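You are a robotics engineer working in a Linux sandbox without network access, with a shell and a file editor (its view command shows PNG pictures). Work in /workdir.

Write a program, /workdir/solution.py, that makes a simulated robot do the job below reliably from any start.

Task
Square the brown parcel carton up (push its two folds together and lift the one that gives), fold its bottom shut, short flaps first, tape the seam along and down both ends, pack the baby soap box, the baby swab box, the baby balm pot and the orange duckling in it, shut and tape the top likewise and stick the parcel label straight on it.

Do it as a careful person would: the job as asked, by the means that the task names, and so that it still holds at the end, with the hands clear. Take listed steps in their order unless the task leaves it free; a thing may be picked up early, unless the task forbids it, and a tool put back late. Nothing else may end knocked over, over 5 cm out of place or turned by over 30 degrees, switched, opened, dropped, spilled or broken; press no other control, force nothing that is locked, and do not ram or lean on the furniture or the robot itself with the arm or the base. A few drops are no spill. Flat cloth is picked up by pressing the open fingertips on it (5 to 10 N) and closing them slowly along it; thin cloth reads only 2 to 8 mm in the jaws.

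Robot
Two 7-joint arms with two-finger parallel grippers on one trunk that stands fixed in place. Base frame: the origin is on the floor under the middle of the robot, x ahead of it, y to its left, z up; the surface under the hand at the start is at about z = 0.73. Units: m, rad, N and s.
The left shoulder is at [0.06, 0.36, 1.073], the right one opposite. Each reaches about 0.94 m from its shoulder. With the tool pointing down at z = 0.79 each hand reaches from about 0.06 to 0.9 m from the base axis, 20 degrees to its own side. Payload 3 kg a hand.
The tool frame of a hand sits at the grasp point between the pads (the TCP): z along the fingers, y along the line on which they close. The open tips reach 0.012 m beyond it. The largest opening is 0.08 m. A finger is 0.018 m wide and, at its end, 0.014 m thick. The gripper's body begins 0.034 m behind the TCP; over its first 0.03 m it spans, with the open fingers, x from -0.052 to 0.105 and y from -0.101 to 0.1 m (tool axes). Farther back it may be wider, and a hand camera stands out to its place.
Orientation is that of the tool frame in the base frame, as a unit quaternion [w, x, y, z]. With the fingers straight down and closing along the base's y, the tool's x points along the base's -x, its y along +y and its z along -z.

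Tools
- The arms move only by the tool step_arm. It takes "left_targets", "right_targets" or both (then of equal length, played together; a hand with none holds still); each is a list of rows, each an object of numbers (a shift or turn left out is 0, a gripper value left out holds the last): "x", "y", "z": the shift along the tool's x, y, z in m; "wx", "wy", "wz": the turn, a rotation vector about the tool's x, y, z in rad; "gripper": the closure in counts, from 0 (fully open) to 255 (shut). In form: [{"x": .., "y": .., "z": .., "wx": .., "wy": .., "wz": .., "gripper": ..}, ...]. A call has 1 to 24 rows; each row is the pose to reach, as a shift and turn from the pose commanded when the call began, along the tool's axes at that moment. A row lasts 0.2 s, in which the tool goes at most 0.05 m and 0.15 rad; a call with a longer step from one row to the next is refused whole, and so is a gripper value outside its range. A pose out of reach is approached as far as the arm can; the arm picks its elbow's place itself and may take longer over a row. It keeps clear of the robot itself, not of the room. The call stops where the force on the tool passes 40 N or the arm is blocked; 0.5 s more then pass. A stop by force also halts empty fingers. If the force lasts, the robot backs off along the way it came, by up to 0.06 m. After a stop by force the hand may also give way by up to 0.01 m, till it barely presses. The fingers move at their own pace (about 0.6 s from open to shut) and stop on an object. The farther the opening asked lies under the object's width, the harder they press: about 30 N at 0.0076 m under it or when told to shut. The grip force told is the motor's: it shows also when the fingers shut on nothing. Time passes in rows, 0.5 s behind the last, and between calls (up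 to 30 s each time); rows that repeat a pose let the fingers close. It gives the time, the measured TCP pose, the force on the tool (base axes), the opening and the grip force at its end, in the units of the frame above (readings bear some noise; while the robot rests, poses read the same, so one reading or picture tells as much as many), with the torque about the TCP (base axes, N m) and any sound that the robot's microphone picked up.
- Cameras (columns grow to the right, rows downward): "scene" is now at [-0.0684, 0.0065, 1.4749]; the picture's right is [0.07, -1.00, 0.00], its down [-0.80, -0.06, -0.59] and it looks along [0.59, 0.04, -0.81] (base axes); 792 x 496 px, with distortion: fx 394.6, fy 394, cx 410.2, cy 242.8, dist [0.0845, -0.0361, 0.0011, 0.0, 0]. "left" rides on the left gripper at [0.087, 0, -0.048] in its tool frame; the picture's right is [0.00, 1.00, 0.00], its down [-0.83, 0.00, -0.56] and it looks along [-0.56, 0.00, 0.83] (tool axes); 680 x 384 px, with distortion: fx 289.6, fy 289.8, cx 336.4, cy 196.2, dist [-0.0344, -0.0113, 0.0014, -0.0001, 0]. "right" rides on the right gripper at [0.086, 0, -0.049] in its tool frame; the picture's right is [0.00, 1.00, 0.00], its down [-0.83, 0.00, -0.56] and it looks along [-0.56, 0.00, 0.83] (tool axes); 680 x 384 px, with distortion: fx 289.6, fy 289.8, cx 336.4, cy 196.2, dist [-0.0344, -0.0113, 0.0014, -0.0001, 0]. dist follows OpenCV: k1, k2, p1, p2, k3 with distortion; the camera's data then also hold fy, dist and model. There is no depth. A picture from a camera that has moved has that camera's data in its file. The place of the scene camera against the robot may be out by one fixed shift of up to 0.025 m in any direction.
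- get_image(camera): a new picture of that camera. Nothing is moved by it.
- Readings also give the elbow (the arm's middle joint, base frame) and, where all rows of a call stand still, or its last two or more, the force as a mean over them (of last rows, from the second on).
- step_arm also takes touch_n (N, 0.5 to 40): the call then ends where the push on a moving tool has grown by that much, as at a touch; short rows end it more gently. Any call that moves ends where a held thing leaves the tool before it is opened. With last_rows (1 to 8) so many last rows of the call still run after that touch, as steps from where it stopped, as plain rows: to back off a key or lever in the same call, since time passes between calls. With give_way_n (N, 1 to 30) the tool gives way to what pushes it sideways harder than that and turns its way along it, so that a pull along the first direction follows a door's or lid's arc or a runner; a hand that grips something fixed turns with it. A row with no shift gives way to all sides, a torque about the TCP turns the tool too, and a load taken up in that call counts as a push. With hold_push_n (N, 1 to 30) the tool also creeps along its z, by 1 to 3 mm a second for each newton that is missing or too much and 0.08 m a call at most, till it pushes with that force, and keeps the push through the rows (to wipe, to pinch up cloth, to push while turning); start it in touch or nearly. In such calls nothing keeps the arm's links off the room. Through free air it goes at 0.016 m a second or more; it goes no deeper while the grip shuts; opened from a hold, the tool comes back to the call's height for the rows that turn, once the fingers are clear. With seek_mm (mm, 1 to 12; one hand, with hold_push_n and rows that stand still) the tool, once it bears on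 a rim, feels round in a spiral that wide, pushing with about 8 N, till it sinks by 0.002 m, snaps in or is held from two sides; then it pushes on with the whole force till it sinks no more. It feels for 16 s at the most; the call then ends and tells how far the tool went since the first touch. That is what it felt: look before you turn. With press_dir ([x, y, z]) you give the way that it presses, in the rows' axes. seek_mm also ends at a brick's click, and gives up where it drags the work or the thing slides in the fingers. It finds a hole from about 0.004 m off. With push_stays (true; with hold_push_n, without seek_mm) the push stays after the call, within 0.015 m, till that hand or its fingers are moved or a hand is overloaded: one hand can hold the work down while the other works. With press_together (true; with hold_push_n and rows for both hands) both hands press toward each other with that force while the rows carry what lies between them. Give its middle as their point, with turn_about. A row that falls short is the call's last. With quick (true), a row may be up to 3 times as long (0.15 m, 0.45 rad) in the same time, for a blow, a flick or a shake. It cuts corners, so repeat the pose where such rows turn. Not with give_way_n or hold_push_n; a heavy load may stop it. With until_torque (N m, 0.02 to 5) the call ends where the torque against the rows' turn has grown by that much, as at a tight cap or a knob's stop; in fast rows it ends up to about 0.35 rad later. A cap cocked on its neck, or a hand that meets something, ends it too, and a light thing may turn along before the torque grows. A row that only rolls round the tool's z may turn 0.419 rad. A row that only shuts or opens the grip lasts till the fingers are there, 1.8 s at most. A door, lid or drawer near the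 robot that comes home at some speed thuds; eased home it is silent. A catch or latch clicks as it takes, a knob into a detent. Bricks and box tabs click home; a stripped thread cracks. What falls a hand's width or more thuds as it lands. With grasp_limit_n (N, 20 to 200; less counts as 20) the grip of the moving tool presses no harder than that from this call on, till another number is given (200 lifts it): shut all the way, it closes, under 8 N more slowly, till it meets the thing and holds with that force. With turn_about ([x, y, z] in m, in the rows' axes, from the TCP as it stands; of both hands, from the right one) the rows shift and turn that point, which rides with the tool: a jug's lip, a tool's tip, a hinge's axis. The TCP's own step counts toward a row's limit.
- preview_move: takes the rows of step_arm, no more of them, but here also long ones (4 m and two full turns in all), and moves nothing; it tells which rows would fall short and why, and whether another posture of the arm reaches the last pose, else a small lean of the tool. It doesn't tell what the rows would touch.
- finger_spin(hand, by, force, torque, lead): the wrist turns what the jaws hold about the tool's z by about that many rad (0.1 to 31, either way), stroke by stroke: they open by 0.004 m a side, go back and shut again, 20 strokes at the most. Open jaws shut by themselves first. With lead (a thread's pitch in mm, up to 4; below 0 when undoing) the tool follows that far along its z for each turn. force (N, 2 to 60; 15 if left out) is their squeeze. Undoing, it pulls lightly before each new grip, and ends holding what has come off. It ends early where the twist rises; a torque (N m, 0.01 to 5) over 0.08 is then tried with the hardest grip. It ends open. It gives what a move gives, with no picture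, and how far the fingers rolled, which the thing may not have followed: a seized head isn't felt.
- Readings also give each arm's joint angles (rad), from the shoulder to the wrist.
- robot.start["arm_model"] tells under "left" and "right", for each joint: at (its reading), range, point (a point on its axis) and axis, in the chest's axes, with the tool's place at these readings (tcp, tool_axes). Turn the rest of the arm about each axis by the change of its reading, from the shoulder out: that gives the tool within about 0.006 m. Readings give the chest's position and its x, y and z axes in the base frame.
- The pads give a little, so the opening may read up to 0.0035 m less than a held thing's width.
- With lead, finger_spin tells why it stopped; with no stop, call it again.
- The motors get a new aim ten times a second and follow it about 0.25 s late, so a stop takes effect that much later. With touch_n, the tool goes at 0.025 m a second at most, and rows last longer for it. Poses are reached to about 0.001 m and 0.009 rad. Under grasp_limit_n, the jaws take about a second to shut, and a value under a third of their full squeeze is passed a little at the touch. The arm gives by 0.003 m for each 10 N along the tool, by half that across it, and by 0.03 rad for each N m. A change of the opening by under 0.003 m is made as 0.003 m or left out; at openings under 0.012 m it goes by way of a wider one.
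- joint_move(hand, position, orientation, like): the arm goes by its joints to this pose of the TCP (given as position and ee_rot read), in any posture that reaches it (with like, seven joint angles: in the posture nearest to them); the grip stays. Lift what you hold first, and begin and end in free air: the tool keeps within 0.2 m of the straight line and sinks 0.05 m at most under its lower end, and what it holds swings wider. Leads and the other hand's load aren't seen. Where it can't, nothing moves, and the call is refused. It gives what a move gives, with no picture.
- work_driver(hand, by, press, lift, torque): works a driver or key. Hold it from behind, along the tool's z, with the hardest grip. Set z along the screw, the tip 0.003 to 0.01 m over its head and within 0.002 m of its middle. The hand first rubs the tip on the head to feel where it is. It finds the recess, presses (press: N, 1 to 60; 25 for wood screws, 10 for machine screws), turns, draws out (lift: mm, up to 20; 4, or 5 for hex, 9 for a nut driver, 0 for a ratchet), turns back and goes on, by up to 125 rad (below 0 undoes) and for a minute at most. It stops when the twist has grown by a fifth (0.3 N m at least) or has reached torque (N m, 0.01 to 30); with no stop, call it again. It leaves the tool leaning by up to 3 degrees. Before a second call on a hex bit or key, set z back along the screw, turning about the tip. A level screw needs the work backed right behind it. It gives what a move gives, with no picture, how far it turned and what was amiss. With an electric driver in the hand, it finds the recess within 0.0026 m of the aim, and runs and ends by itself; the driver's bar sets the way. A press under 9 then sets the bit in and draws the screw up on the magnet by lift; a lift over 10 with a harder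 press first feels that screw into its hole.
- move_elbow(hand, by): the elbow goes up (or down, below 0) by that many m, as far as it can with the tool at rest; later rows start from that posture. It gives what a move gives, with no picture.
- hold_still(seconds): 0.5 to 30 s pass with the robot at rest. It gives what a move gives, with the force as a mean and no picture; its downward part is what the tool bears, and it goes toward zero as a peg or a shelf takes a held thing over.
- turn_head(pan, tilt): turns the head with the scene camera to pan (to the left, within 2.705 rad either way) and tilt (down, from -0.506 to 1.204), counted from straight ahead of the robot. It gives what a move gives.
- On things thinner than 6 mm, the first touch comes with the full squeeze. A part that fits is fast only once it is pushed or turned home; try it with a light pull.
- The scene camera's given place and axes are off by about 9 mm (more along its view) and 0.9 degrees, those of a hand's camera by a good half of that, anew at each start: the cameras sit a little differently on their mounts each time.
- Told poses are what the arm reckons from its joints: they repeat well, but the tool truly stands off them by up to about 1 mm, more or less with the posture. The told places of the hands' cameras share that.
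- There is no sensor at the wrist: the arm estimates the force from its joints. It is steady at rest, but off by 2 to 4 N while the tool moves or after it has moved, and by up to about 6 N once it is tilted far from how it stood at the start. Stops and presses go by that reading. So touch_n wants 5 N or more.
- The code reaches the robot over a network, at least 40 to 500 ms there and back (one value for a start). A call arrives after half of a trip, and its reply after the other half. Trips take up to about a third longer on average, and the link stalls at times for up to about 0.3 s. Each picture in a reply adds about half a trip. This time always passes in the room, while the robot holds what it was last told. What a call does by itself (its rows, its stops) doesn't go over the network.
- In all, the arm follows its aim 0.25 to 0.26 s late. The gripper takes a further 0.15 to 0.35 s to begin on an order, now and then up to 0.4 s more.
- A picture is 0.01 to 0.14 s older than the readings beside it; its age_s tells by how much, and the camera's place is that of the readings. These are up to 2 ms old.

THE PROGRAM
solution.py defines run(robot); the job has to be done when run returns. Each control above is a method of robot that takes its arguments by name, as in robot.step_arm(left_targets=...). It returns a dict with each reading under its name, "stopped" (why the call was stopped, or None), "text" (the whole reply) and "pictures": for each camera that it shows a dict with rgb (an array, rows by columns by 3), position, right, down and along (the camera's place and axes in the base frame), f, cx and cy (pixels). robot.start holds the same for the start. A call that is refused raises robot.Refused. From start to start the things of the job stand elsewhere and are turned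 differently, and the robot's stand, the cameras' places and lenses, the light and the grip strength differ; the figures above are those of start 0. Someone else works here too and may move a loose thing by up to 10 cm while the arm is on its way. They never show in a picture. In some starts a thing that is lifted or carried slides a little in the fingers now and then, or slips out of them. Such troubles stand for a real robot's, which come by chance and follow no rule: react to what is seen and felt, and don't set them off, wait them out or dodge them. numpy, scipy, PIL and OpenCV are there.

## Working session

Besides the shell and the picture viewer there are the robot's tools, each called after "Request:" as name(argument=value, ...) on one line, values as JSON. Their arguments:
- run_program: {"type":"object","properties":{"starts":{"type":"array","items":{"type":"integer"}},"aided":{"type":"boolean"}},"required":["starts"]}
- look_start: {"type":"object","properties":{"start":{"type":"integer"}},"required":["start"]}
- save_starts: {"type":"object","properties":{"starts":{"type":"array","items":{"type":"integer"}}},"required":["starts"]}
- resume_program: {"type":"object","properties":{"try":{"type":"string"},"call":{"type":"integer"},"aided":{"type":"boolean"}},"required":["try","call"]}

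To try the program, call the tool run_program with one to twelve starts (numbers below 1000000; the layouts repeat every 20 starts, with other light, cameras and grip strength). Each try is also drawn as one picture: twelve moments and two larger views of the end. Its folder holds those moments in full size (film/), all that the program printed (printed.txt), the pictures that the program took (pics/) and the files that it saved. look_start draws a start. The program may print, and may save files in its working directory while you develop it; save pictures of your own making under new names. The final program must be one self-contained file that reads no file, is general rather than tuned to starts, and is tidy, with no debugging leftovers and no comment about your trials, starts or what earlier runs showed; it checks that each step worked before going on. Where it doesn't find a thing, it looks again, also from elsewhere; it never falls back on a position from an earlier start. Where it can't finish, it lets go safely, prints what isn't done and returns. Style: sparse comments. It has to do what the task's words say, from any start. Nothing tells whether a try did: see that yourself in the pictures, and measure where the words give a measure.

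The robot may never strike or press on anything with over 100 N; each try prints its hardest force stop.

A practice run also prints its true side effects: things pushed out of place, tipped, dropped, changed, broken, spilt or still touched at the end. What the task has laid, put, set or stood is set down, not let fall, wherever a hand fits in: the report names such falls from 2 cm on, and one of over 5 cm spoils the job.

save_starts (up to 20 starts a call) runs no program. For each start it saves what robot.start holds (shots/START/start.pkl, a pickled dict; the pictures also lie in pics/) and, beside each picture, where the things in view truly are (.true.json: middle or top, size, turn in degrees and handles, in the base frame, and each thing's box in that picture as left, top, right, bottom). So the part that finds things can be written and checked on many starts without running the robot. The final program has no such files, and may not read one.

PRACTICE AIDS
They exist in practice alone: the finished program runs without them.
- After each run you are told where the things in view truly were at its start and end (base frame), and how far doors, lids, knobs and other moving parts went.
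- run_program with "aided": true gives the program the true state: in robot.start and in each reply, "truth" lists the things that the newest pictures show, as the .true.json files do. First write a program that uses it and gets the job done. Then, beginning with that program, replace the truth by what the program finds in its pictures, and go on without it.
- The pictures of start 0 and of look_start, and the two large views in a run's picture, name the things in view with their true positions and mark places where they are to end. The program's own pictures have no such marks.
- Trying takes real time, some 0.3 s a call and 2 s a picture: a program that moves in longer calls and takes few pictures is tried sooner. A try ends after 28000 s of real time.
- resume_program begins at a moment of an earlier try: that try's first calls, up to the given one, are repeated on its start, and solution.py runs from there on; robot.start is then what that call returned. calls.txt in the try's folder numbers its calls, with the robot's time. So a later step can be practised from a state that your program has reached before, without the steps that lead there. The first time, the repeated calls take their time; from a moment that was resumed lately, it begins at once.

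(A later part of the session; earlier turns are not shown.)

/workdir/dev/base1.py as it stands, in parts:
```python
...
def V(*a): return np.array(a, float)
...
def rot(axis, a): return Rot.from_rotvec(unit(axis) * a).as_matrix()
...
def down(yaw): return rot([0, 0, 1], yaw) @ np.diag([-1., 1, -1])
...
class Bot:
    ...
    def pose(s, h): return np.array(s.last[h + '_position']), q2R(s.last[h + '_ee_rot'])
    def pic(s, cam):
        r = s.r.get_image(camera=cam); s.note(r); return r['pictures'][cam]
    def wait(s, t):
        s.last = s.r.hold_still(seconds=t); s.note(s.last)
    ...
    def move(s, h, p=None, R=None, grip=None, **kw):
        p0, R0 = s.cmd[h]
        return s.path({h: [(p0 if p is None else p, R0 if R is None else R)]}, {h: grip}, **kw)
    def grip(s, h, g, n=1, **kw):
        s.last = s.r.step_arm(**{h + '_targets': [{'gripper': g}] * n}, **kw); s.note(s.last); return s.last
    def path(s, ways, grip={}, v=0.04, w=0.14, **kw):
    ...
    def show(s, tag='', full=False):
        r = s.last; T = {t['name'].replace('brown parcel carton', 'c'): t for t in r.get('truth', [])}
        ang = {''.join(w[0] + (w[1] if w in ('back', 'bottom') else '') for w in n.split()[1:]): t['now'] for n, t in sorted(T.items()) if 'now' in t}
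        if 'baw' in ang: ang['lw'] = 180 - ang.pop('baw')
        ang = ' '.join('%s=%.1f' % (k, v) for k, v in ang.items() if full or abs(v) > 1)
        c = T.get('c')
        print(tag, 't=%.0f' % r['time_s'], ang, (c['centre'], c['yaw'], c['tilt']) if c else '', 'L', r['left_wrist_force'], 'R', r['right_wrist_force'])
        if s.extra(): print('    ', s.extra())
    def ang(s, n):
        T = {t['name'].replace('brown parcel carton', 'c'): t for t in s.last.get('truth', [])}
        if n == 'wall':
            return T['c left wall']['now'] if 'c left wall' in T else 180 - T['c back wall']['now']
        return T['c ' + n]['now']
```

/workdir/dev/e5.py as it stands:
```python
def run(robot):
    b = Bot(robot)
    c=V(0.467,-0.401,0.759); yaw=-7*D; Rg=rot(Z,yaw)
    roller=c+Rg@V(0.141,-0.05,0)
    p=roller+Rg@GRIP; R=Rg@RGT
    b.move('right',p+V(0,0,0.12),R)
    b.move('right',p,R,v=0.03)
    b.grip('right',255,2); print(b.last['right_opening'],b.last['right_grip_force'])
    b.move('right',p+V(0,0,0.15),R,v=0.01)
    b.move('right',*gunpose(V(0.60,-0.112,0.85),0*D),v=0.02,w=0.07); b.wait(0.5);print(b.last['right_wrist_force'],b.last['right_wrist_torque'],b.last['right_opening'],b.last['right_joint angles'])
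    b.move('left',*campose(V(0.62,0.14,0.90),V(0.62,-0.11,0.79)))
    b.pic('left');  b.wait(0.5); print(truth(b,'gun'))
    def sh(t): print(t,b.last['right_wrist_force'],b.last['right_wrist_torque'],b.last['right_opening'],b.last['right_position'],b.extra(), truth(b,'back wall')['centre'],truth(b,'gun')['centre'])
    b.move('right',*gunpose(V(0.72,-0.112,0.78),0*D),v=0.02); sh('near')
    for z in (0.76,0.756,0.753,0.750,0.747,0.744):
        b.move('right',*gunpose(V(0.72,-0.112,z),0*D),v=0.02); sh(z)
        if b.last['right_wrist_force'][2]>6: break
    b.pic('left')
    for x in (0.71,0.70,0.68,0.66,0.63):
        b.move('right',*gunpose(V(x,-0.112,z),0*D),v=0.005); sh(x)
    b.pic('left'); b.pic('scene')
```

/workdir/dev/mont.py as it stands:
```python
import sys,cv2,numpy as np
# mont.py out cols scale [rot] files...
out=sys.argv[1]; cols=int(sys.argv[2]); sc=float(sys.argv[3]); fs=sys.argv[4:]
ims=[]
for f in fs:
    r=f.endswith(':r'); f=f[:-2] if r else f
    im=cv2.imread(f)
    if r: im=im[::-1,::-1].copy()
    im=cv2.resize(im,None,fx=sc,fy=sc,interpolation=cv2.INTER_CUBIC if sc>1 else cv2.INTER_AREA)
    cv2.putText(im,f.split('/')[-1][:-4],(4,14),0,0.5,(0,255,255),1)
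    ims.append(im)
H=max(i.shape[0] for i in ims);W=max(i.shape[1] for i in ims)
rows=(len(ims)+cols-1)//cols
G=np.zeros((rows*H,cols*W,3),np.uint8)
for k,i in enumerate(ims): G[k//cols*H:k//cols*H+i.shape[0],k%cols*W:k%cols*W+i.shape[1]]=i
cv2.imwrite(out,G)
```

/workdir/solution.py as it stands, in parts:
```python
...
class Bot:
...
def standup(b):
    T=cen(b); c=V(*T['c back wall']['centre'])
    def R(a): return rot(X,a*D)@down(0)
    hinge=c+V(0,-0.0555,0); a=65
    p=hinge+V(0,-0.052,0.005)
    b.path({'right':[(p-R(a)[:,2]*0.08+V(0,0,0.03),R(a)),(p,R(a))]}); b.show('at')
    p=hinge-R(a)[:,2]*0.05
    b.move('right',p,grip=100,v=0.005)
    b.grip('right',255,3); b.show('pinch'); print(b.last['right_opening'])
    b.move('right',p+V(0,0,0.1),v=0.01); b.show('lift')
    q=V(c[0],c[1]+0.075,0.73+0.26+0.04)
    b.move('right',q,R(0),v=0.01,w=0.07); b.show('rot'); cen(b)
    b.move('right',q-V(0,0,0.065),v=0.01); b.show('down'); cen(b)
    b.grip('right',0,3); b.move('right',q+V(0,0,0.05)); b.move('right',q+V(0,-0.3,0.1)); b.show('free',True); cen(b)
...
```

Request:
run_program(starts=[19], aided=true)

```text
start 19: the program ran to its end; ended at 94 s after 41 calls; force stops 0; side effects: none; picture: runs/018_start19/film.png
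truly, at the start (base frame, m): brown parcel carton middle [0.496, -0.112, 0.732], turned 0.0 degrees; baby soap box middle [0.394, 0.339, 0.754], turned 5.0 degrees; brown parcel carton inside top [0.496, -0.162, 0.808], turned 0.0 degrees; baby swab box middle [0.516, 0.272, 0.759], turned 15.0 degrees; baby balm pot middle [0.411, 0.252, 0.758], turned -79.0 degrees; orange duckling middle [0.5, 0.359, 0.761], turned -149.0 degrees; parcel label middle [0.673, 0.147, 0.805], turned -67.0 degrees; brown parcel carton left bottom flap middle [0.466, -0.202, 0.738], turned to 0.0 degrees (shut 90.0, open 0.0); brown parcel carton left wall middle [0.465, -0.112, 0.738], turned to 2.0 degrees (shut 90.0, open 0.0); brown parcel carton front bottom flap middle [0.496, -0.206, 0.732], turned to 0.0 degrees (shut 90.0, open 0.0); brown parcel carton back bottom flap middle [0.646, -0.206, 0.741], turned to 0.0 degrees (shut 90.0, open 0.0); brown parcel carton back wall middle [0.645, -0.112, 0.741], turned to 178.0 degrees (shut 90.0, open 0.0); brown parcel carton left top flap middle [0.465, -0.022, 0.738], turned to 0.0 degrees (shut 90.0, open 0.0); gift board middle [0.457, 0.307, 0.734], turned -79.0 degrees; brown parcel carton front top flap middle [0.495, -0.018, 0.732], turned to 0.0 degrees (shut 90.0, open 0.0); blue tape gun middle [0.467, -0.401, 0.759], turned -7.0 degrees
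truly, at the end (base frame, m): brown parcel carton middle [0.501, 0.019, 0.732], turned -51.0 degrees; baby soap box middle [0.394, 0.339, 0.754], turned 5.0 degrees; brown parcel carton inside top [0.462, -0.013, 0.808], turned -51.0 degrees; baby swab box middle [0.516, 0.272, 0.759], turned 15.0 degrees; baby balm pot middle [0.411, 0.252, 0.758], turned -79.0 degrees; orange duckling middle [0.5, 0.359, 0.761], turned -149.0 degrees; parcel label middle [0.673, 0.147, 0.805], turned -67.0 degrees; gift board middle [0.457, 0.307, 0.734], turned -79.0 degrees; brown parcel carton left top flap middle [0.548, 0.104, 0.765], turned to 0.2 degrees (shut 90.0, open 0.0); brown parcel carton left wall middle [0.478, 0.047, 0.765], turned to 23.4 degrees (shut 90.0, open 0.0); blue tape gun middle [0.467, -0.401, 0.759], turned -7.0 degrees; brown parcel carton back bottom flap middle [0.515, -0.147, 0.795], turned to 0.3 degrees (shut 90.0, open 0.0); label feeder middle [0.696, 0.158, 0.767], turned -67.0 degrees; brown parcel carton front top flap middle [0.574, 0.078, 0.732], turned to -0.0 degrees (shut 90.0, open 0.0); brown parcel carton right bottom flap middle [0.541, -0.174, 0.762], turned to -0.0 degrees (shut 90.0, open 0.0); brown parcel carton back wall middle [0.587, -0.088, 0.795], turned to 156.6 degrees (shut 90.0, open 0.0)
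truly, parts that move: brown parcel carton left bottom flap turns from 90 (shut) to 0 (open) degrees: 0 at the start, 0 to 0.7 on the way, 0.7 at the end; brown parcel carton left wall turns from 90 (shut) to 0 (open) degrees: 2 at the start, 2 to 79 on the way, 23.4 at the end; brown parcel carton front bottom flap turns from 90 (shut) to 0 (open) degrees: 0 at the start, 0 to 0 on the way, 0 at the end; brown parcel carton back bottom flap turns from 90 (shut) to 0 (open) degrees: 0 at the start, 0 to 0.3 on the way, 0.3 at the end; brown parcel carton back wall turns from 90 (shut) to 0 (open) degrees: 178 at the start, 101 to 178 on the way, 156.6 at the end; brown parcel carton left top flap turns from 90 (shut) to 0 (open) degrees: 0 at the start, 0 to 0.2 on the way, 0.2 at the end; brown parcel carton front top flap turns from 90 (shut) to 0 (open) degrees: 0 at the start, 0 to 0 on the way, -0 at the end; brown parcel carton right top flap turns from 90 (shut) to 0 (open) degrees: -0 at the start, -0 to -0 on the way, 0 at the end
rest t=25 lw=22.0 ([0.498, -0.112, 0.736], 0.0, 2) L [-0.1, -2.3, -2.2] R [-2.0, -2.5, -0.6]
away t=44 lw=28.4 ([0.503, -0.029, 0.732], -42.0, 0) L [1.6, -1.8, -2.2] R [-0.3, -1.1, 1.7]
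135 t=49 lw=28.4 ([0.503, -0.029, 0.732], -42.0, 0) L [2.8, -1.1, -2.0] R [0.6, -2.0, 2.8]
held t=53 lw=28.4 ([0.503, -0.029, 0.732], -42.0, 0) L [2.9, -1.2, -1.9] R [0.8, -1.7, 2.2]
90 t=58 lw=28.4 ([0.503, -0.029, 0.732], -42.0, 0) L [2.9, -1.5, -2.1] R [-1.5, -1.5, 0.8]
free t=59 lw=28.4 ([0.503, -0.029, 0.732], -42.0, 0) L [2.6, -1.9, -1.6] R [-0.4, -1.4, 0.7]
free t=64 lw=28.4 ([0.503, -0.029, 0.732], -42.0, 0) L [1.4, -1.6, -2.1] R [-0.2, -1.1, 0.4]
{'': ([0.503, -0.029, 0.732], None), 'back wall': ([0.6, -0.117, 0.807], 151.6), 'left wall': ([0.473, -0.002, 0.771], 28.4)} -42.0 0
at t=69 lw=23.3 ([0.501, 0.019, 0.732], -51.0, 0) L [0.9, -2.7, -1.3] R [0.8, 1.3, 5.2]
pinch t=73 lw=23.4 ([0.501, 0.019, 0.732], -51.0, 0) L [1.3, -2.1, -1.5] R [1.2, 1.4, 3.6]
0.0
lift t=76 lw=23.4 ([0.501, 0.019, 0.732], -51.0, 0) L [1.1, -2.6, -1.8] R [1.5, 1.1, 5.0]
rot t=81 lw=23.4 ([0.501, 0.019, 0.732], -51.0, 0) L [2.2, -1.8, -2.9] R [1.1, -2.5, 0.9]
{'': ([0.501, 0.019, 0.732], None), 'back wall': ([0.587, -0.088, 0.795], 156.6), 'left wall': ([0.478, 0.047, 0.765], 23.4)} -51.0 0
down t=85 lw=23.4 ([0.501, 0.019, 0.732], -51.0, 0) L [2.2, -1.7, -3.0] R [0.8, -1.2, 2.4]
{'': ([0.501, 0.019, 0.732], None), 'back wall': ([0.587, -0.088, 0.795], 156.6), 'left wall': ([0.478, 0.047, 0.765], 23.4)} -51.0 0
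free t=92 babof=0.3 ftf=-0.0 ltf=0.2 lw=23.4 rbof=-0.0 ([0.501, 0.019, 0.732], -51.0, 0) L [2.2, -0.4, -3.3] R [0.2, -0.1, 0.4]
{'': ([0.501, 0.019, 0.732], None), 'left wall': ([0.478, 0.047, 0.765], 23.4), 'back wall': ([0.587, -0.088, 0.795], 156.6)} -51.0 0
```

```bash
cd /workdir; ls runs/018_start19/film; cat runs/018_start19/calls.txt | head -24; python3 dev/mont.py /tmp/a.png 3 0.7 $(ls runs/018_start19/film/*.png | sed -n 3,8p)
```

```text
00_0s.png
01_11s.png
02_19s.png
03_35s.png
04_44s.png
05_58s.png
06_63s.png
07_65s.png
08_81s.png
09_85s.png
10_92s.png
11_94s.png
1 4.2 s step_arm
2 4.5 s get_image
3 7.6 s step_arm
4 9.4 s step_arm
5 11.2 s step_arm
6 13.4 s step_arm
7 16.2 s step_arm
8 19.4 s step_arm
9 24.1 s step_arm
10 25.1 s step_arm
11 29.1 s step_arm
12 34.7 s step_arm
13 36.7 s step_arm
14 38.3 s step_arm
15 40.1 s step_arm
16 43.5 s step_arm
17 43.8 s get_image
18 49.3 s step_arm
19 53.1 s hold_still
20 57.5 s step_arm
21 59.3 s step_arm
22 62.6 s step_arm
23 62.9 s get_image
24 64.3 s hold_still
```

View /tmp/a.png

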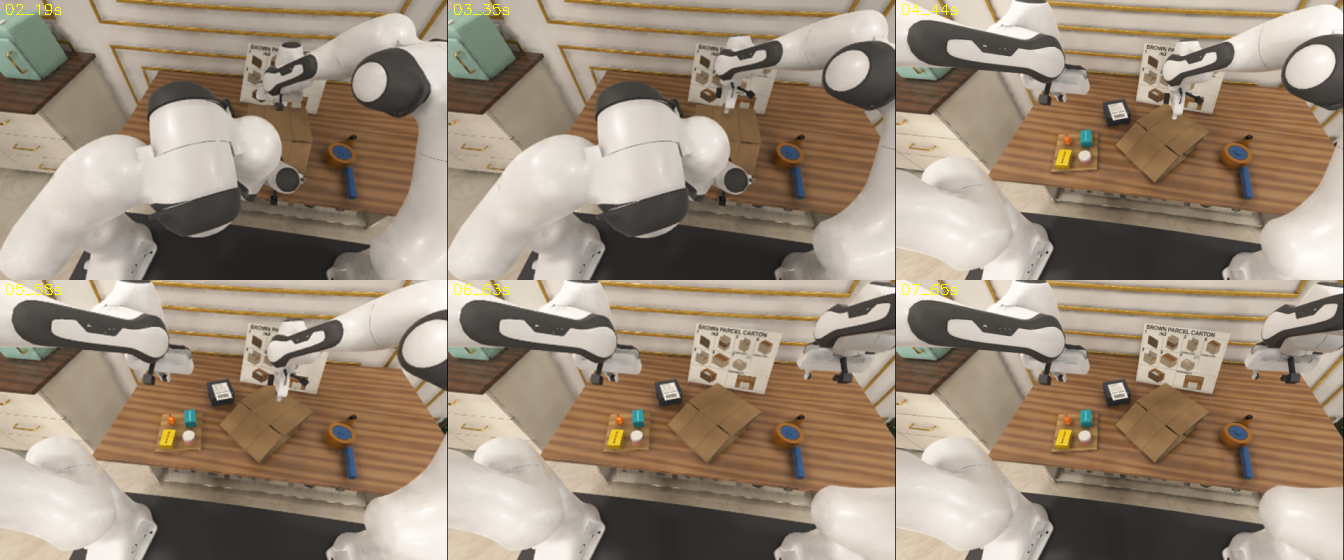

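```bash
cd /workdir/dev; cat > e7.py <<'E'
def run(robot):
    b = Bot(robot); b.wait(0.5); b.show('now')
    print(b.pose('left')[0],b.pose('right')[0],b.last['left_joint angles'])
    b.move('left',b.cmd['left'][0]+V(-0.01,0.02,0.005),v=0.005); b.show('off')
    print(b.pose('left')[0],b.pose('right')[0],b.last['left_joint angles'])
E
cat base1.py sq.py e7.py > ../solution.py
```

```text
(no output)
```

Request:
resume_program(try="018_start19", call=14, aided=true)

```text
start 19: the program ran to its end; ended at 42 s after 2 calls; force stops 0; side effects: pc carton right is still touched; pc carton back is still touched; pc carton left is still touched; picture: runs/019_start19/film.png
truly, at the start (base frame, m): brown parcel carton middle [0.496, -0.112, 0.732], turned 0.0 degrees; baby soap box middle [0.394, 0.339, 0.754], turned 5.0 degrees; brown parcel carton inside top [0.496, -0.162, 0.808], turned 0.0 degrees; baby swab box middle [0.516, 0.272, 0.759], turned 15.0 degrees; baby balm pot middle [0.411, 0.252, 0.758], turned -79.0 degrees; orange duckling middle [0.5, 0.359, 0.761], turned -149.0 degrees; parcel label middle [0.673, 0.147, 0.805], turned -67.0 degrees; brown parcel carton left bottom flap middle [0.466, -0.202, 0.738], turned to 0.0 degrees (shut 90.0, open 0.0); brown parcel carton left wall middle [0.465, -0.112, 0.738], turned to 2.0 degrees (shut 90.0, open 0.0); brown parcel carton front bottom flap middle [0.496, -0.206, 0.732], turned to 0.0 degrees (shut 90.0, open 0.0); brown parcel carton back bottom flap middle [0.646, -0.206, 0.741], turned to 0.0 degrees (shut 90.0, open 0.0); brown parcel carton back wall middle [0.645, -0.112, 0.741], turned to 178.0 degrees (shut 90.0, open 0.0); brown parcel carton left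 top flap middle [0.465, -0.022, 0.738], turned to 0.0 degrees (shut 90.0, open 0.0); gift board middle [0.457, 0.307, 0.734], turned -79.0 degrees; brown parcel carton front top flap middle [0.495, -0.018, 0.732], turned to 0.0 degrees (shut 90.0, open 0.0); blue tape gun middle [0.467, -0.401, 0.759], turned -7.0 degrees
truly, at the end (base frame, m): baby soap box middle [0.394, 0.339, 0.754], turned 5.0 degrees; brown parcel carton inside top [0.491, -0.152, 0.816], turned -4.0 degrees; baby swab box middle [0.516, 0.272, 0.759], turned 15.0 degrees; baby balm pot middle [0.411, 0.252, 0.758], turned -79.0 degrees; orange duckling middle [0.5, 0.359, 0.761], turned -149.0 degrees; parcel label middle [0.673, 0.147, 0.805], turned -67.0 degrees; brown parcel carton left wall middle [0.404, -0.095, 0.821], turned to 77.9 degrees (shut 90.0, open 0.0); brown parcel carton back wall middle [0.531, -0.105, 0.887], turned to 102.1 degrees (shut 90.0, open 0.0); brown parcel carton right wall middle [0.616, -0.111, 0.805], turned to 77.9 degrees (shut 90.0, open 0.0); brown parcel carton left top flap middle [0.41, -0.006, 0.821], turned to 0.0 degrees (shut 90.0, open 0.0); brown parcel carton left bottom flap middle [0.397, -0.185, 0.821], turned to 0.0 degrees (shut 90.0, open 0.0); brown parcel carton back bottom flap middle [0.524, -0.198, 0.887], turned to 0.0 degrees (shut 90.0, open 0.0); brown parcel carton right bottom flap middle [0.609, -0.201, 0.805], turned to -0.0 degrees (shut 90.0, open 0.0); brown parcel carton back top flap middle [0.538, -0.011, 0.887], turned to 0.0 degrees (shut 90.0, open 0.0); brown parcel carton right top flap middle [0.623, -0.021, 0.805], turned to -0.0 degrees (shut 90.0, open 0.0); brown parcel carton front top flap middle [0.496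, -0.008, 0.739], turned to 0.0 degrees (shut 90.0, open 0.0)
truly, parts that move: brown parcel carton left bottom flap turns from 90 (shut) to 0 (open) degrees: 0 at the start, 0 to 0 on the way, 0 at the end; brown parcel carton left wall turns from 90 (shut) to 0 (open) degrees: 2 at the start, 2 to 79 on the way, 77.9 at the end; brown parcel carton front bottom flap turns from 90 (shut) to 0 (open) degrees: 0 at the start, 0 to 0 on the way, 0 at the end; brown parcel carton back bottom flap turns from 90 (shut) to 0 (open) degrees: 0 at the start, 0 to 0 on the way, 0 at the end; brown parcel carton back wall turns from 90 (shut) to 0 (open) degrees: 178 at the start, 101 to 178 on the way, 102.1 at the end; brown parcel carton left top flap turns from 90 (shut) to 0 (open) degrees: 0 at the start, 0 to 0 on the way, 0 at the end; brown parcel carton front top flap turns from 90 (shut) to 0 (open) degrees: 0 at the start, 0 to 0 on the way, 0 at the end; brown parcel carton right top flap turns from 90 (shut) to 0 (open) degrees: -0 at the start, -0 to -0 on the way, -0 at the end
now t=40 lw=79.0 ([0.495, -0.113, 0.737], 0.0, 3) L [-6.1, -2.9, -4.2] R [7.8, -2.8, 24.0]
[ 0.376  -0.1128  0.747 ] [ 0.6143 -0.1122  0.8976] [1.621, 0.768, -0.616, 2.157, -0.88, 0.147, 2.056]
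off t=41 lw=77.9 ([0.489, -0.102, 0.739], -4.0, 4) L [-0.1, -4.5, -3.7] R [7.4, -5.4, 20.0]
[ 0.3694 -0.092   0.7524] [ 0.614  -0.1129  0.8958] [1.744, 0.775, -0.73, 2.25, -0.78, 0.072, 2.0]
```

```bash
cd /workdir/dev; cat > sq.py <<'E'
def cen(b,pr=True):
    b.pic('scene'); b.wait(0.5)
    T={t['name'].replace('brown parcel carton','c'):t for t in b.last['truth']}
    if pr: print({k[2:]:(v['centre'],v.get('now')) for k,v in T.items() if k=='c' or k.endswith('wall')}, T.get('c',{}).get('yaw'),T.get('c',{}).get('tilt'))
    return T
def square(b,x0,y,amax=94):
    xf=x0+0.36
    RL=down(0)@rot(Y,-10*D); RR=down(0)@rot(Y,-12*D)
    b.path({'left':[(V(x0-0.03,y,0.9),RL)],'right':[(V(xf+0.02,y,0.9),RR)]},{'left':255,'right':255})
    b.pic('scene')
    zl=0.7447; zr=0.745
    b.path({'left':[(V(x0-0.025,y,zl),RL),(V(x0-0.012,y,zl),RL)],'right':[(V(xf+0.025,y,zr),RR),(V(xf+0.012,y,zr),RR)]},v=0.03)
    b.path({'right':[(V(xf-0.001,y,zr),RR)],'left':[(V(x0+0.001,y,zl),RL)]},v=0.003); b.show('sq')
    def at(a,sq):
        a=a*D; sh=max(0,0.032-0.07/np.tan(a))
        return V(xf+0.009-sq+sh-0.15*(1-np.cos(a)),y,zr+0.15*(np.sin(a)-np.sin(2*D))-0.008*np.sin(a)),RR
    b.path({'right':[at(a,0.010) for a in (5,10,15,20)]},v=0.004); b.show('a20')
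    b.path({'right':[at(30,0.002)],'left':[(V(x0-0.009,y,zl),RL)]},v=0.005); b.show('relax')
    b.path({'right':[at(a,0.001) for a in range(35,61,5)]},v=0.01); b.show(60)
    for a in (70,80,88,amax):
        b.path({'right':[at(a,0.001)]},v=0.005); b.show(a)
    b.wait(2)
    b.path({'right':[at(a,-0.002) for a in range(85,44,-10)]},v=0.01); b.show('down')
    b.path({'right':[(b.cmd['right'][0]+V(0.04,0,0.0),RR),(b.cmd['right'][0]+V(0.04,0,0.1),RR),(V(0.55,y-0.3,1.0),down(0))],
            'left':[(V(x0-0.02,y,zl),RL),(V(x0-0.03,y,0.9),RL),(V(0.45,0.3,1.05),down(0))]})
    b.grip('right',0); b.grip('left',0)
def RX(a): return rot(X,a*D)@down(0)
def standup(b):
    T=cen(b); c=V(*T['c back wall']['centre']); th=b.ang('wall')*D
    c[0]-=0.075*np.cos(th)
    hinge=c+V(0,-0.0555,0); a=50
    p=hinge+V(0,-0.058,0.025)
    b.path({'right':[(p-RX(a)[:,2]*0.06+V(0,-0.03,0.0),RX(a)),(p+V(0,-0.04,0),RX(a)),(p,RX(a))]}); b.show('at')
    p=hinge-RX(a)[:,2]*0.052
    b.move('right',p,grip=128,v=0.003)
    b.grip('right',255,3); b.show('pinch'); print(b.last['right_opening'])
    b.move('right',p+V(0,0,0.1),v=0.01); b.show('lift')
    q=V(c[0],c[1]+0.075*np.sin(th),0.73+0.238+0.03)
    b.move('right',q,RX(0),v=0.01,w=0.07); b.show('rot'); cen(b)
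    b.move('right',q-V(0,0,0.03),v=0.005); b.show('down'); cen(b)
    b.grip('right',0,3); b.move('right',q+V(0,0,0.05)); b.move('right',q+V(0,-0.3,0.1)); cen(b); b.show('free',True)
E
cat > e6.py <<'E'
def run(robot):
    b = Bot(robot)
    square(b,0.391,-0.112)
    standup(b)
E
cat base1.py sq.py e6.py > ../solution.py
```

```text
(no output)
```

Request:
run_program(starts=[19], aided=true)

```text
start 19: the program ran to its end; ended at 66 s after 33 calls; force stops 1, the hardest at 40 N; side effects: none; picture: runs/020_start19/film.png
truly, at the start (base frame, m): brown parcel carton middle [0.496, -0.112, 0.732], turned 0.0 degrees; baby soap box middle [0.394, 0.339, 0.754], turned 5.0 degrees; brown parcel carton inside top [0.496, -0.162, 0.808], turned 0.0 degrees; baby swab box middle [0.516, 0.272, 0.759], turned 15.0 degrees; baby balm pot middle [0.411, 0.252, 0.758], turned -79.0 degrees; orange duckling middle [0.5, 0.359, 0.761], turned -149.0 degrees; parcel label middle [0.673, 0.147, 0.805], turned -67.0 degrees; brown parcel carton left bottom flap middle [0.466, -0.202, 0.738], turned to 0.0 degrees (shut 90.0, open 0.0); brown parcel carton left wall middle [0.465, -0.112, 0.738], turned to 2.0 degrees (shut 90.0, open 0.0); brown parcel carton front bottom flap middle [0.496, -0.206, 0.732], turned to 0.0 degrees (shut 90.0, open 0.0); brown parcel carton back bottom flap middle [0.646, -0.206, 0.741], turned to 0.0 degrees (shut 90.0, open 0.0); brown parcel carton back wall middle [0.645, -0.112, 0.741], turned to 178.0 degrees (shut 90.0, open 0.0); brown parcel carton left top flap middle [0.465, -0.022, 0.738], turned to 0.0 degrees (shut 90.0, open 0.0); gift board middle [0.457, 0.307, 0.734], turned -79.0 degrees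; brown parcel carton front top flap middle [0.495, -0.018, 0.732], turned to 0.0 degrees (shut 90.0, open 0.0); blue tape gun middle [0.467, -0.401, 0.759], turned -7.0 degrees
truly, at the end (base frame, m): brown parcel carton middle [0.475, -0.1, 0.861], turned 0.0 degrees; baby soap box middle [0.394, 0.339, 0.754], turned 5.0 degrees; brown parcel carton inside top [0.476, -0.023, 0.911], turned 0.0 degrees; baby swab box middle [0.516, 0.272, 0.759], turned 15.0 degrees; baby balm pot middle [0.411, 0.252, 0.758], turned -79.0 degrees; orange duckling middle [0.5, 0.359, 0.761], turned -149.0 degrees; parcel label middle [0.673, 0.147, 0.805], turned -67.0 degrees; gift board middle [0.457, 0.307, 0.734], turned -79.0 degrees; brown parcel carton front bottom flap middle [0.475, -0.1, 0.955], turned to -0.5 degrees (shut 90.0, open 0.0); blue tape gun middle [0.467, -0.401, 0.759], turned -7.0 degrees; brown parcel carton right bottom flap middle [0.651, -0.073, 0.951], turned to -0.0 degrees (shut 90.0, open 0.0); brown parcel carton left bottom flap middle [0.44, -0.068, 0.951], turned to -0.0 degrees (shut 90.0, open 0.0); brown parcel carton back bottom flap middle [0.615, -0.041, 0.955], turned to -0.9 degrees (shut 90.0, open 0.0); brown parcel carton right wall middle [0.651, -0.073, 0.861], turned to 21.7 degrees (shut 90.0, open 0.0); label feeder middle [0.696, 0.158, 0.767], turned -67.0 degrees; brown parcel carton left wall middle [0.44, -0.068, 0.861], turned to 21.7 degrees (shut 90.0, open 0.0)
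truly, parts that move: brown parcel carton left bottom flap turns from 90 (shut) to 0 (open) degrees: 0 at the start, 0 to 0 on the way, -0 at the end; brown parcel carton left wall turns from 90 (shut) to 0 (open) degrees: 2 at the start, 2 to 78.2 on the way, 21.7 at the end; brown parcel carton front bottom flap turns from 90 (shut) to 0 (open) degrees: 0 at the start, -0.8 to 0 on the way, -0.5 at the end; brown parcel carton back bottom flap turns from 90 (shut) to 0 (open) degrees: 0 at the start, -9 to 0 on the way, -0.9 at the end; brown parcel carton back wall turns from 90 (shut) to 0 (open) degrees: 178 at the start, 101.8 to 178 on the way, 158.3 at the end; brown parcel carton left top flap turns from 90 (shut) to 0 (open) degrees: 0 at the start, -4.2 to 0 on the way, -1.3 at the end; brown parcel carton front top flap turns from 90 (shut) to 0 (open) degrees: 0 at the start, 0 to 5 on the way, 1.5 at the end; brown parcel carton right top flap turns from 90 (shut) to 0 (open) degrees: -0 at the start, -0 to 0.4 on the way, 0.4 at the end
sq t=8 lw=2.0  L [-23.5, -1.3, -0.5] R [25.6, -1.1, 0.4]
  stop: stopped in row 14 (right hand): the force on the tool passed its limit at 40 N (the readin
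a20 t=12 lw=13.0  L [-5.2, -1.3, -0.6] R [5.3, -1.7, 0.5]
     ['stopped in row 14 (right hand): the force on the tool passed its limit at 40 N (the readings are from after the stop); the commanded pose is now the measured one']
  !short left 0.014 [0.674, 0.677, 0.279, 2.1, -0.831, 0.403, 1.651] []
relax t=13 lw=13.0  L [-3.2, -2.7, -2.7] R [3.9, -0.9, -0.6]
60 t=17 lw=55.4  L [-3.7, -2.5, -3.7] R [6.8, 0.0, 4.2]
70 t=18 lw=62.8  L [-7.1, -1.4, 0.0] R [9.5, -1.1, 2.2]
80 t=20 lw=68.6  L [-13.5, 0.8, 6.1] R [14.8, 0.1, 3.9]
88 t=21 lw=74.0  L [-16.9, -0.5, 7.1] R [16.7, -0.8, 6.3]
94 t=22 lw=78.1  L [-19.4, -0.9, 7.8] R [17.3, -0.4, 9.5]
down t=28 lw=39.8  L [1.1, -1.0, -1.2] R [1.2, -0.3, 0.4]
{'': ([0.49, -0.113, 0.732], None), 'back wall': ([0.618, -0.113, 0.814], 148.6), 'left wall': ([0.448, -0.113, 0.774], 31.4)} 0.0 0
at t=41 lw=31.4 ([0.49, -0.113, 0.732], 0.0, 0) L [1.0, -2.2, -2.1] R [0.8, -1.2, 4.4]
pinch t=45 babof=-9.0 lw=28.4 ([0.487, -0.087, 0.743], -1.0, 6) L [0.8, -2.5, -2.4] R [0.8, 0.6, 5.4]
0.0061
lift t=48 babof=-3.6 ftf=2.1 lw=29.8 ([0.488, -0.144, 0.803], 0.0, 34) L [1.2, -2.4, -2.2] R [1.2, 1.2, 2.5]
rot t=52 babof=-4.0 ftf=2.6 ltf=-1.6 lw=11.2 ([0.471, -0.095, 0.86], 0.0, 83) L [1.9, -3.0, -2.3] R [-0.5, -1.9, 4.8]
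{'': ([0.471, -0.095, 0.86], None), 'back wall': ([0.618, -0.063, 0.864], 168.8), 'right wall': ([0.65, -0.081, 0.862], 11.2), 'left wall': ([0.439, -0.077, 0.863], 11.2)} 0.0 83
down t=55 batf=-1.6 lw=4.7 rw=4.7 ([0.471, -0.085, 0.861], 0.0, 88) L [1.9, -2.7, -2.3] R [-0.1, -1.2, 34.9]
{'': ([0.471, -0.085, 0.861], None), 'back wall': ([0.62, -0.07, 0.861], 175.3), 'left wall': ([0.441, -0.075, 0.861], 4.7)} 0.0 88
{'': ([0.475, -0.1, 0.861], None), 'right wall': ([0.651, -0.073, 0.861], 21.7), 'left wall': ([0.44, -0.068, 0.861], 21.7)} 0.0 90
free t=65 babof=-0.9 fbof=-0.5 lbof=-0.0 lw=21.7 rbof=-0.0 rw=21.7 ([0.475, -0.1, 0.861], 0.0, 90) L [2.6, -2.6, -2.1] R [0.7, -2.3, 0.5]
```

```bash
cd /workdir/dev; cat > sq.py <<'E'
def cen(b,pr=True):
    b.pic('scene'); b.wait(0.5)
    T={t['name'].replace('brown parcel carton','c'):t for t in b.last['truth']}
    if pr: print({k[2:]:(v['centre'],v.get('now')) for k,v in T.items() if k=='c' or k.endswith('wall')}, T.get('c',{}).get('yaw'),T.get('c',{}).get('tilt'))
    return T
def square(b,x0,y,dy=0.06):
    xf=x0+0.36
    RL=down(0); RR=down(0)@rot(Y,-8*D)
    b.path({'left':[(V(x0-0.03,y,0.9),RL)],'right':[(V(xf+0.02,y,0.9),RR)]},{'left':255,'right':255})
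    b.pic('scene')
    zl=0.7428; zr=0.7445
    b.path({'left':[(V(x0-0.025,y,zl),RL),(V(x0-0.012,y,zl),RL)],'right':[(V(xf+0.025,y,zr),RR),(V(xf+0.012,y,zr),RR)]},v=0.03)
    b.path({'right':[(V(xf-0.001,y,zr),RR)],'left':[(V(x0+0.001,y,zl),RL)]},v=0.003); b.show('sq')
    def at(a,sq):
        a=a*D
        return V(xf+0.009-sq-0.15*(1-np.cos(a)),y,zr+0.15*(np.sin(a)-np.sin(2*D))-0.008*np.sin(a)),RR
    b.path({'right':[at(a,0.010) for a in (5,10,15)]},v=0.004); b.show('a15')
    y+=dy
    b.path({'right':[at(15,0.008)],'left':[(V(x0-0.001,y,zl),RL)]},v=0.01)
    b.path({'right':[at(30,0.002)],'left':[(V(x0-0.008,y,zl),RL)]},v=0.005); b.show('relax')
    b.path({'right':[at(a,0.001) for a in range(35,51,5)]},v=0.01); b.show(50)
    b.path({'right':[at(a,-0.002) for a in range(40,9,-10)]},v=0.01)
    b.path({'right':[(b.cmd['right'][0]+V(0.02,0,0.0),RR),(b.cmd['right'][0]+V(0.02,0,0.1),RR),(V(0.55,y-0.25,1.0),down(0))],
            'left':[(V(x0-0.02,y,zl),RL),(V(x0-0.03,y,0.9),RL),(V(0.45,0.3,1.05),down(0))]},{'left':255})
    b.grip('right',0)
def RX(a): return rot(X,a*D)@down(0)
def standup(b,r=0.05,H=0.085):
    T=cen(b); c=V(*T['c back wall']['centre'])
    edge=V(c[0]-0.105+r,c[1]-0.1305,0.73); a=45; R=RX(a); zt=R[:,2]; up=R[:,1]
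    L=edge+V(0,0.021,0.018); p=L+0.04*up-0.012*zt
    b.path({'right':[(p+V(0,-0.06,0.1),R),(p+V(0,-0.05,0),R),(p,R)]}); b.show('at')
    b.move('right',p+V(0,-0.014,0.02),grip=128,v=0.005); b.show('half')
    b.move('right',p+V(0,-0.028,0.05),grip=255,v=0.005); b.show('pinch'); print(b.last['right_opening'])
    b.move('right',p+V(0,-0.028,0.25),v=0.02); b.show('lift')
    Dp=V(0.56,0.0,0.73+H+0.243)
    def at(th):
        u=rot(Z,-th*D)@X; return Dp+r*u,down(-th*D)
    RL=down(-90*D)@rot(Y,-45*D)
    post=Dp+V(-0.12,0.0035+0.014,-0.068)
    b.path({'right':[at(15)],'left':[(post+V(0,0.05,0),RL)]},v=0.02,w=0.07); b.show('rot'); cen(b); print(b.last['right_opening'])
    b.move('left',post,v=0.01)
    for t0,t1 in ((20,60),(65,90),(95,120),(125,135),(140,145)):
        b.path({'right':[at(t) for t in range(t0,t1+1,5)]},w=0.09); b.show(t1); print(b.last['right_opening'],b.last['right_wrist_torque'])
    cen(b); b.wait(3)
    b.path({'right':[at(t) for t in range(140,74,-5)]},w=0.09); b.show('back')
    b.move('left',V(0.45,0.3,1.05),down(0)); cen(b)
    q=V(0.55-0.105+r,-0.12+0.075,Dp[2])
    b.move('right',q,down(0)); b.move('right',q-V(0,0,H-0.01),v=0.02); b.move('right',q-V(0,0,H+0.02),v=0.005,touch_n=5); b.show('down'); print(b.pose('right')[0])
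    b.grip('right',0,3); b.move('right',q+V(0,0,0.0)); b.move('right',q+V(0,-0.35,0.0)); cen(b); b.show('free',True)
E
cat base1.py sq.py e6.py > ../solution.py
```

```text
(no output)
```

Request:
run_program(starts=[19], aided=true)

```text
start 19: the program ran to its end; ended at 85 s after 42 calls; force stops 0; side effects: none; picture: runs/021_start19/film.png
truly, at the start (base frame, m): brown parcel carton middle [0.496, -0.112, 0.732], turned 0.0 degrees; baby soap box middle [0.394, 0.339, 0.754], turned 5.0 degrees; brown parcel carton inside top [0.496, -0.162, 0.808], turned 0.0 degrees; baby swab box middle [0.516, 0.272, 0.759], turned 15.0 degrees; baby balm pot middle [0.411, 0.252, 0.758], turned -79.0 degrees; orange duckling middle [0.5, 0.359, 0.761], turned -149.0 degrees; parcel label middle [0.673, 0.147, 0.805], turned -67.0 degrees; brown parcel carton left bottom flap middle [0.466, -0.202, 0.738], turned to 0.0 degrees (shut 90.0, open 0.0); brown parcel carton left wall middle [0.465, -0.112, 0.738], turned to 2.0 degrees (shut 90.0, open 0.0); brown parcel carton front bottom flap middle [0.496, -0.206, 0.732], turned to 0.0 degrees (shut 90.0, open 0.0); brown parcel carton back bottom flap middle [0.646, -0.206, 0.741], turned to 0.0 degrees (shut 90.0, open 0.0); brown parcel carton back wall middle [0.645, -0.112, 0.741], turned to 178.0 degrees (shut 90.0, open 0.0); brown parcel carton left top flap middle [0.465, -0.022, 0.738], turned to 0.0 degrees (shut 90.0, open 0.0); gift board middle [0.457, 0.307, 0.734], turned -79.0 degrees; brown parcel carton front top flap middle [0.495, -0.018, 0.732], turned to 0.0 degrees (shut 90.0, open 0.0); blue tape gun middle [0.467, -0.401, 0.759], turned -7.0 degrees
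truly, at the end (base frame, m): brown parcel carton middle [0.477, -0.179, 0.861], turned -1.0 degrees; baby soap box middle [0.394, 0.339, 0.754], turned 5.0 degrees; baby swab box middle [0.516, 0.272, 0.759], turned 15.0 degrees; baby balm pot middle [0.411, 0.252, 0.758], turned -79.0 degrees; orange duckling middle [0.5, 0.359, 0.761], turned -149.0 degrees; parcel label middle [0.673, 0.147, 0.805], turned -67.0 degrees; brown parcel carton front bottom flap middle [0.477, -0.179, 0.955], turned to 0.1 degrees (shut 90.0, open 0.0); blue tape gun middle [0.467, -0.401, 0.759], turned -7.0 degrees; brown parcel carton left bottom flap middle [0.407, -0.11, 0.951], turned to -0.0 degrees (shut 90.0, open 0.0); gift board middle [0.457, 0.307, 0.734], turned -79.0 degrees; brown parcel carton right bottom flap middle [0.62, -0.114, 0.951], turned to 0.0 degrees (shut 90.0, open 0.0); brown parcel carton left wall middle [0.407, -0.11, 0.861], turned to 61.0 degrees (shut 90.0, open 0.0); brown parcel carton front top flap middle [0.477, -0.178, 0.768], turned to 1.1 degrees (shut 90.0, open 0.0); brown parcel carton right wall middle [0.62, -0.114, 0.861], turned to 61.0 degrees (shut 90.0, open 0.0); brown parcel carton back bottom flap middle [0.551, -0.045, 0.955], turned to -0.5 degrees (shut 90.0, open 0.0); label feeder middle [0.696, 0.158, 0.767], turned -67.0 degrees
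truly, parts that move: brown parcel carton left bottom flap turns from 90 (shut) to 0 (open) degrees: 0 at the start, 0 to 0 on the way, -0 at the end; brown parcel carton left wall turns from 90 (shut) to 0 (open) degrees: 2 at the start, 2 to 104.4 on the way, 61 at the end; brown parcel carton front bottom flap turns from 90 (shut) to 0 (open) degrees: 0 at the start, 0 to 0.1 on the way, 0.1 at the end; brown parcel carton back bottom flap turns from 90 (shut) to 0 (open) degrees: 0 at the start, -15.5 to 0 on the way, -0.5 at the end; brown parcel carton back wall turns from 90 (shut) to 0 (open) degrees: 178 at the start, 75.6 to 178 on the way, 119 at the end; brown parcel carton left top flap turns from 90 (shut) to 0 (open) degrees: 0 at the start, -1.7 to 0 on the way, -1.4 at the end; brown parcel carton front top flap turns from 90 (shut) to 0 (open) degrees: 0 at the start, 0 to 2.2 on the way, 1.1 at the end; brown parcel carton right top flap turns from 90 (shut) to 0 (open) degrees: -0 at the start, -0 to 1 on the way, 1 at the end
ht 0.026 [1.833, 0.447, -1.407, 1.951, 0.483, 1.161, 2.063] ['right hand out of reach, approached as far as the arm can: row 1 (row 1: the arm would meet the other arm; short by 0.004 m and 0.087 rad)']
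135 t=57 babof=-4.9 ftf=1.3 ltf=-1.4 lw=104.3 ([0.384, -0.103, 0.933], -104.0, 85) L [0.9, 1.3, -3.1] R [0.7, -2.9, -0.6]
     ['right hand out of reach, approached as far as the arm can: row 1 (row 1: the arm would meet the other arm; short by 0.004 m and 0.087 rad)']
0.0035 [0.18, 0.11, 0.26]
  !short right 0.034 [1.833, 0.447, -1.407, 1.951, 0.483, 1.161, 2.063] ['right hand out of reach, approached as far as the arm can: row 1 (row 1: the arm would meet the other arm; short by 0.004 m and 0.087 rad)']
145 t=58 babof=-4.9 ftf=1.3 ltf=-1.4 lw=104.3 ([0.384, -0.103, 0.933], -104.0, 85) L [0.8, 1.3, -3.1] R [0.7, -2.9, -0.5]
     ['right hand out of reach, approached as far as the arm can: row 1 (row 1: the arm would meet the other arm; short by 0.004 m and 0.087 rad)']
0.0035 [0.17, 0.11, 0.26]
{'': ([0.384, -0.103, 0.933], None), 'left wall': ([0.487, 0.0, 0.939], 104.4), 'back wall': ([0.538, -0.104, 0.946], 75.6)} -104.0 85
  !short right 0.026 [1.833, 0.447, -1.407, 1.951, 0.483, 1.161, 2.063] ['right hand out of reach, approached as far as the arm can: row 1 (row 1: the arm would meet the other arm; short by 0.004 m and 0.087 rad)']
back t=65 babof=-4.9 ftf=1.3 ltf=-1.4 lw=104.4 ([0.384, -0.103, 0.933], -104.0, 85) L [0.8, 1.2, -3.0] R [0.8, -2.9, -0.5]
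     ['right hand out of reach, approached as far as the arm can: row 1 (row 1: the arm would meet the other arm; short by 0.004 m and 0.087 rad)']
{'': ([0.416, -0.008, 0.936], None), 'back wall': ([0.536, -0.103, 0.946], 113.4), 'left wall': ([0.505, 0.047, 0.941], 66.6), 'right wall': ([0.447, -0.159, 0.941], 66.6)} -105.0 86
  stop: stopped in row 4 (right hand): the force on the tool changed by as much as was asked; the 
down t=77 ltf=-1.4 lw=61.1 rw=61.1 ([0.477, -0.179, 0.861], -1.0, 90) L [0.9, -1.3, -0.7] R [1.9, -1.0, 2.2]
     ["stopped in row 4 (right hand): the force on the tool changed by as much as was asked; the commanded pose now lies on the row's line, as far along as the tool got"]
[ 0.4955 -0.044   0.9737]
{'': ([0.477, -0.179, 0.861], None), 'left wall': ([0.407, -0.11, 0.861], 61.0), 'right wall': ([0.62, -0.114, 0.861], 61.0)} -1.0 90
free t=85 babof=-0.5 fbof=0.1 ftf=1.1 lbof=-0.0 lw=61.0 rbof=0.0 rw=61.0 ([0.477, -0.179, 0.861], -1.0, 90) L [0.8, -1.5, -0.3] R [1.4, -1.9, 2.0]
```

```bash
cd /workdir; head -12 $(ls -d runs/* | tail -1)/printed.txt
```

```text
sq t=9 lw=2.0 ([0.496, -0.113, 0.733], 0.0, 1) L [-21.0, -0.9, -0.2] R [22.9, -0.2, -0.3]
a15 t=11 lw=2.0 ([0.494, -0.113, 0.743], 0.0, 6) L [-23.4, -0.7, 0.4] R [27.4, -1.7, 3.4]
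relax t=16 lw=28.7 ([0.495, -0.056, 0.732], 1.0, 0) L [-5.7, -2.2, -3.2] R [6.8, -1.5, 1.5]
50 t=18 lw=48.8 ([0.495, -0.056, 0.732], 1.0, 0) L [-7.0, -1.8, -4.1] R [10.4, -0.7, 6.4]
{'': ([0.497, -0.056, 0.732], None), 'back wall': ([0.641, -0.053, 0.778], 163.6), 'left wall': ([0.464, -0.056, 0.757], 16.4)} 1.0 0
at t=33 lw=16.4 ([0.497, -0.056, 0.732], 1.0, 0) L [0.9, -2.1, -0.9] R [1.0, 0.9, 3.9]
half t=34 lw=18.4 ([0.498, -0.06, 0.738], 1.0, 3) L [0.9, -2.1, -1.3] R [0.4, 1.4, 3.1]
pinch t=37 babof=-15.5 ftf=2.2 ltf=-1.7 lw=2.0 ([0.492, -0.077, 0.775], 0.0, 20) L [0.9, -2.2, -1.3] R [0.6, 1.1, 3.7]
0.0054
lift t=39 babof=-1.9 ftf=1.3 ltf=-1.4 lw=20.8 ([0.501, -0.131, 0.915], 0.0, 43) L [0.6, -2.6, -1.5] R [2.0, 1.3, 1.1]
rot t=46 babof=-2.1 ftf=1.3 ltf=-1.4 lw=20.8 ([0.513, -0.044, 0.945], -15.0, 88) L [0.4, -1.1, -3.8] R [-0.7, -1.6, -0.7]
{'': ([0.513, -0.044, 0.944], None), 'left wall': ([0.486, -0.005, 0.945], 20.8), 'back wall': ([0.663, -0.025, 0.946], 159.2), 'right wall': ([0.69, -0.064, 0.945], 20.8)} -15.0 88
```

```bash
cd /workdir/dev; python3 - <<'E'
s=open('sq.py').read()
s=s.replace("def RX(a): return rot(X,a*D)@down(0)","def RX(a): return rot(X,a*D)@down(180*D)")
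s=s.replace("up=R[:,1]","up=-R[:,1]").replace("down(-th*D)","down((180-th)*D)")
s=s.replace("    b.grip('right',0)\n","    b.move('right',None,down(90*D),grip=0)\n")
s=s.replace("b.move('right',q,down(0));","b.move('right',q,down(180*D));")
s=s.replace("; b.show('at')","").replace("; b.show('half')","").replace("; b.show('lift')","").replace("; b.show('relax')","").replace("b.show('rot'); cen(b);","")
open('sq.py','w').write(s)
E
cat base1.py sq.py e6.py > ../solution.py
```

```text
(no output)
```

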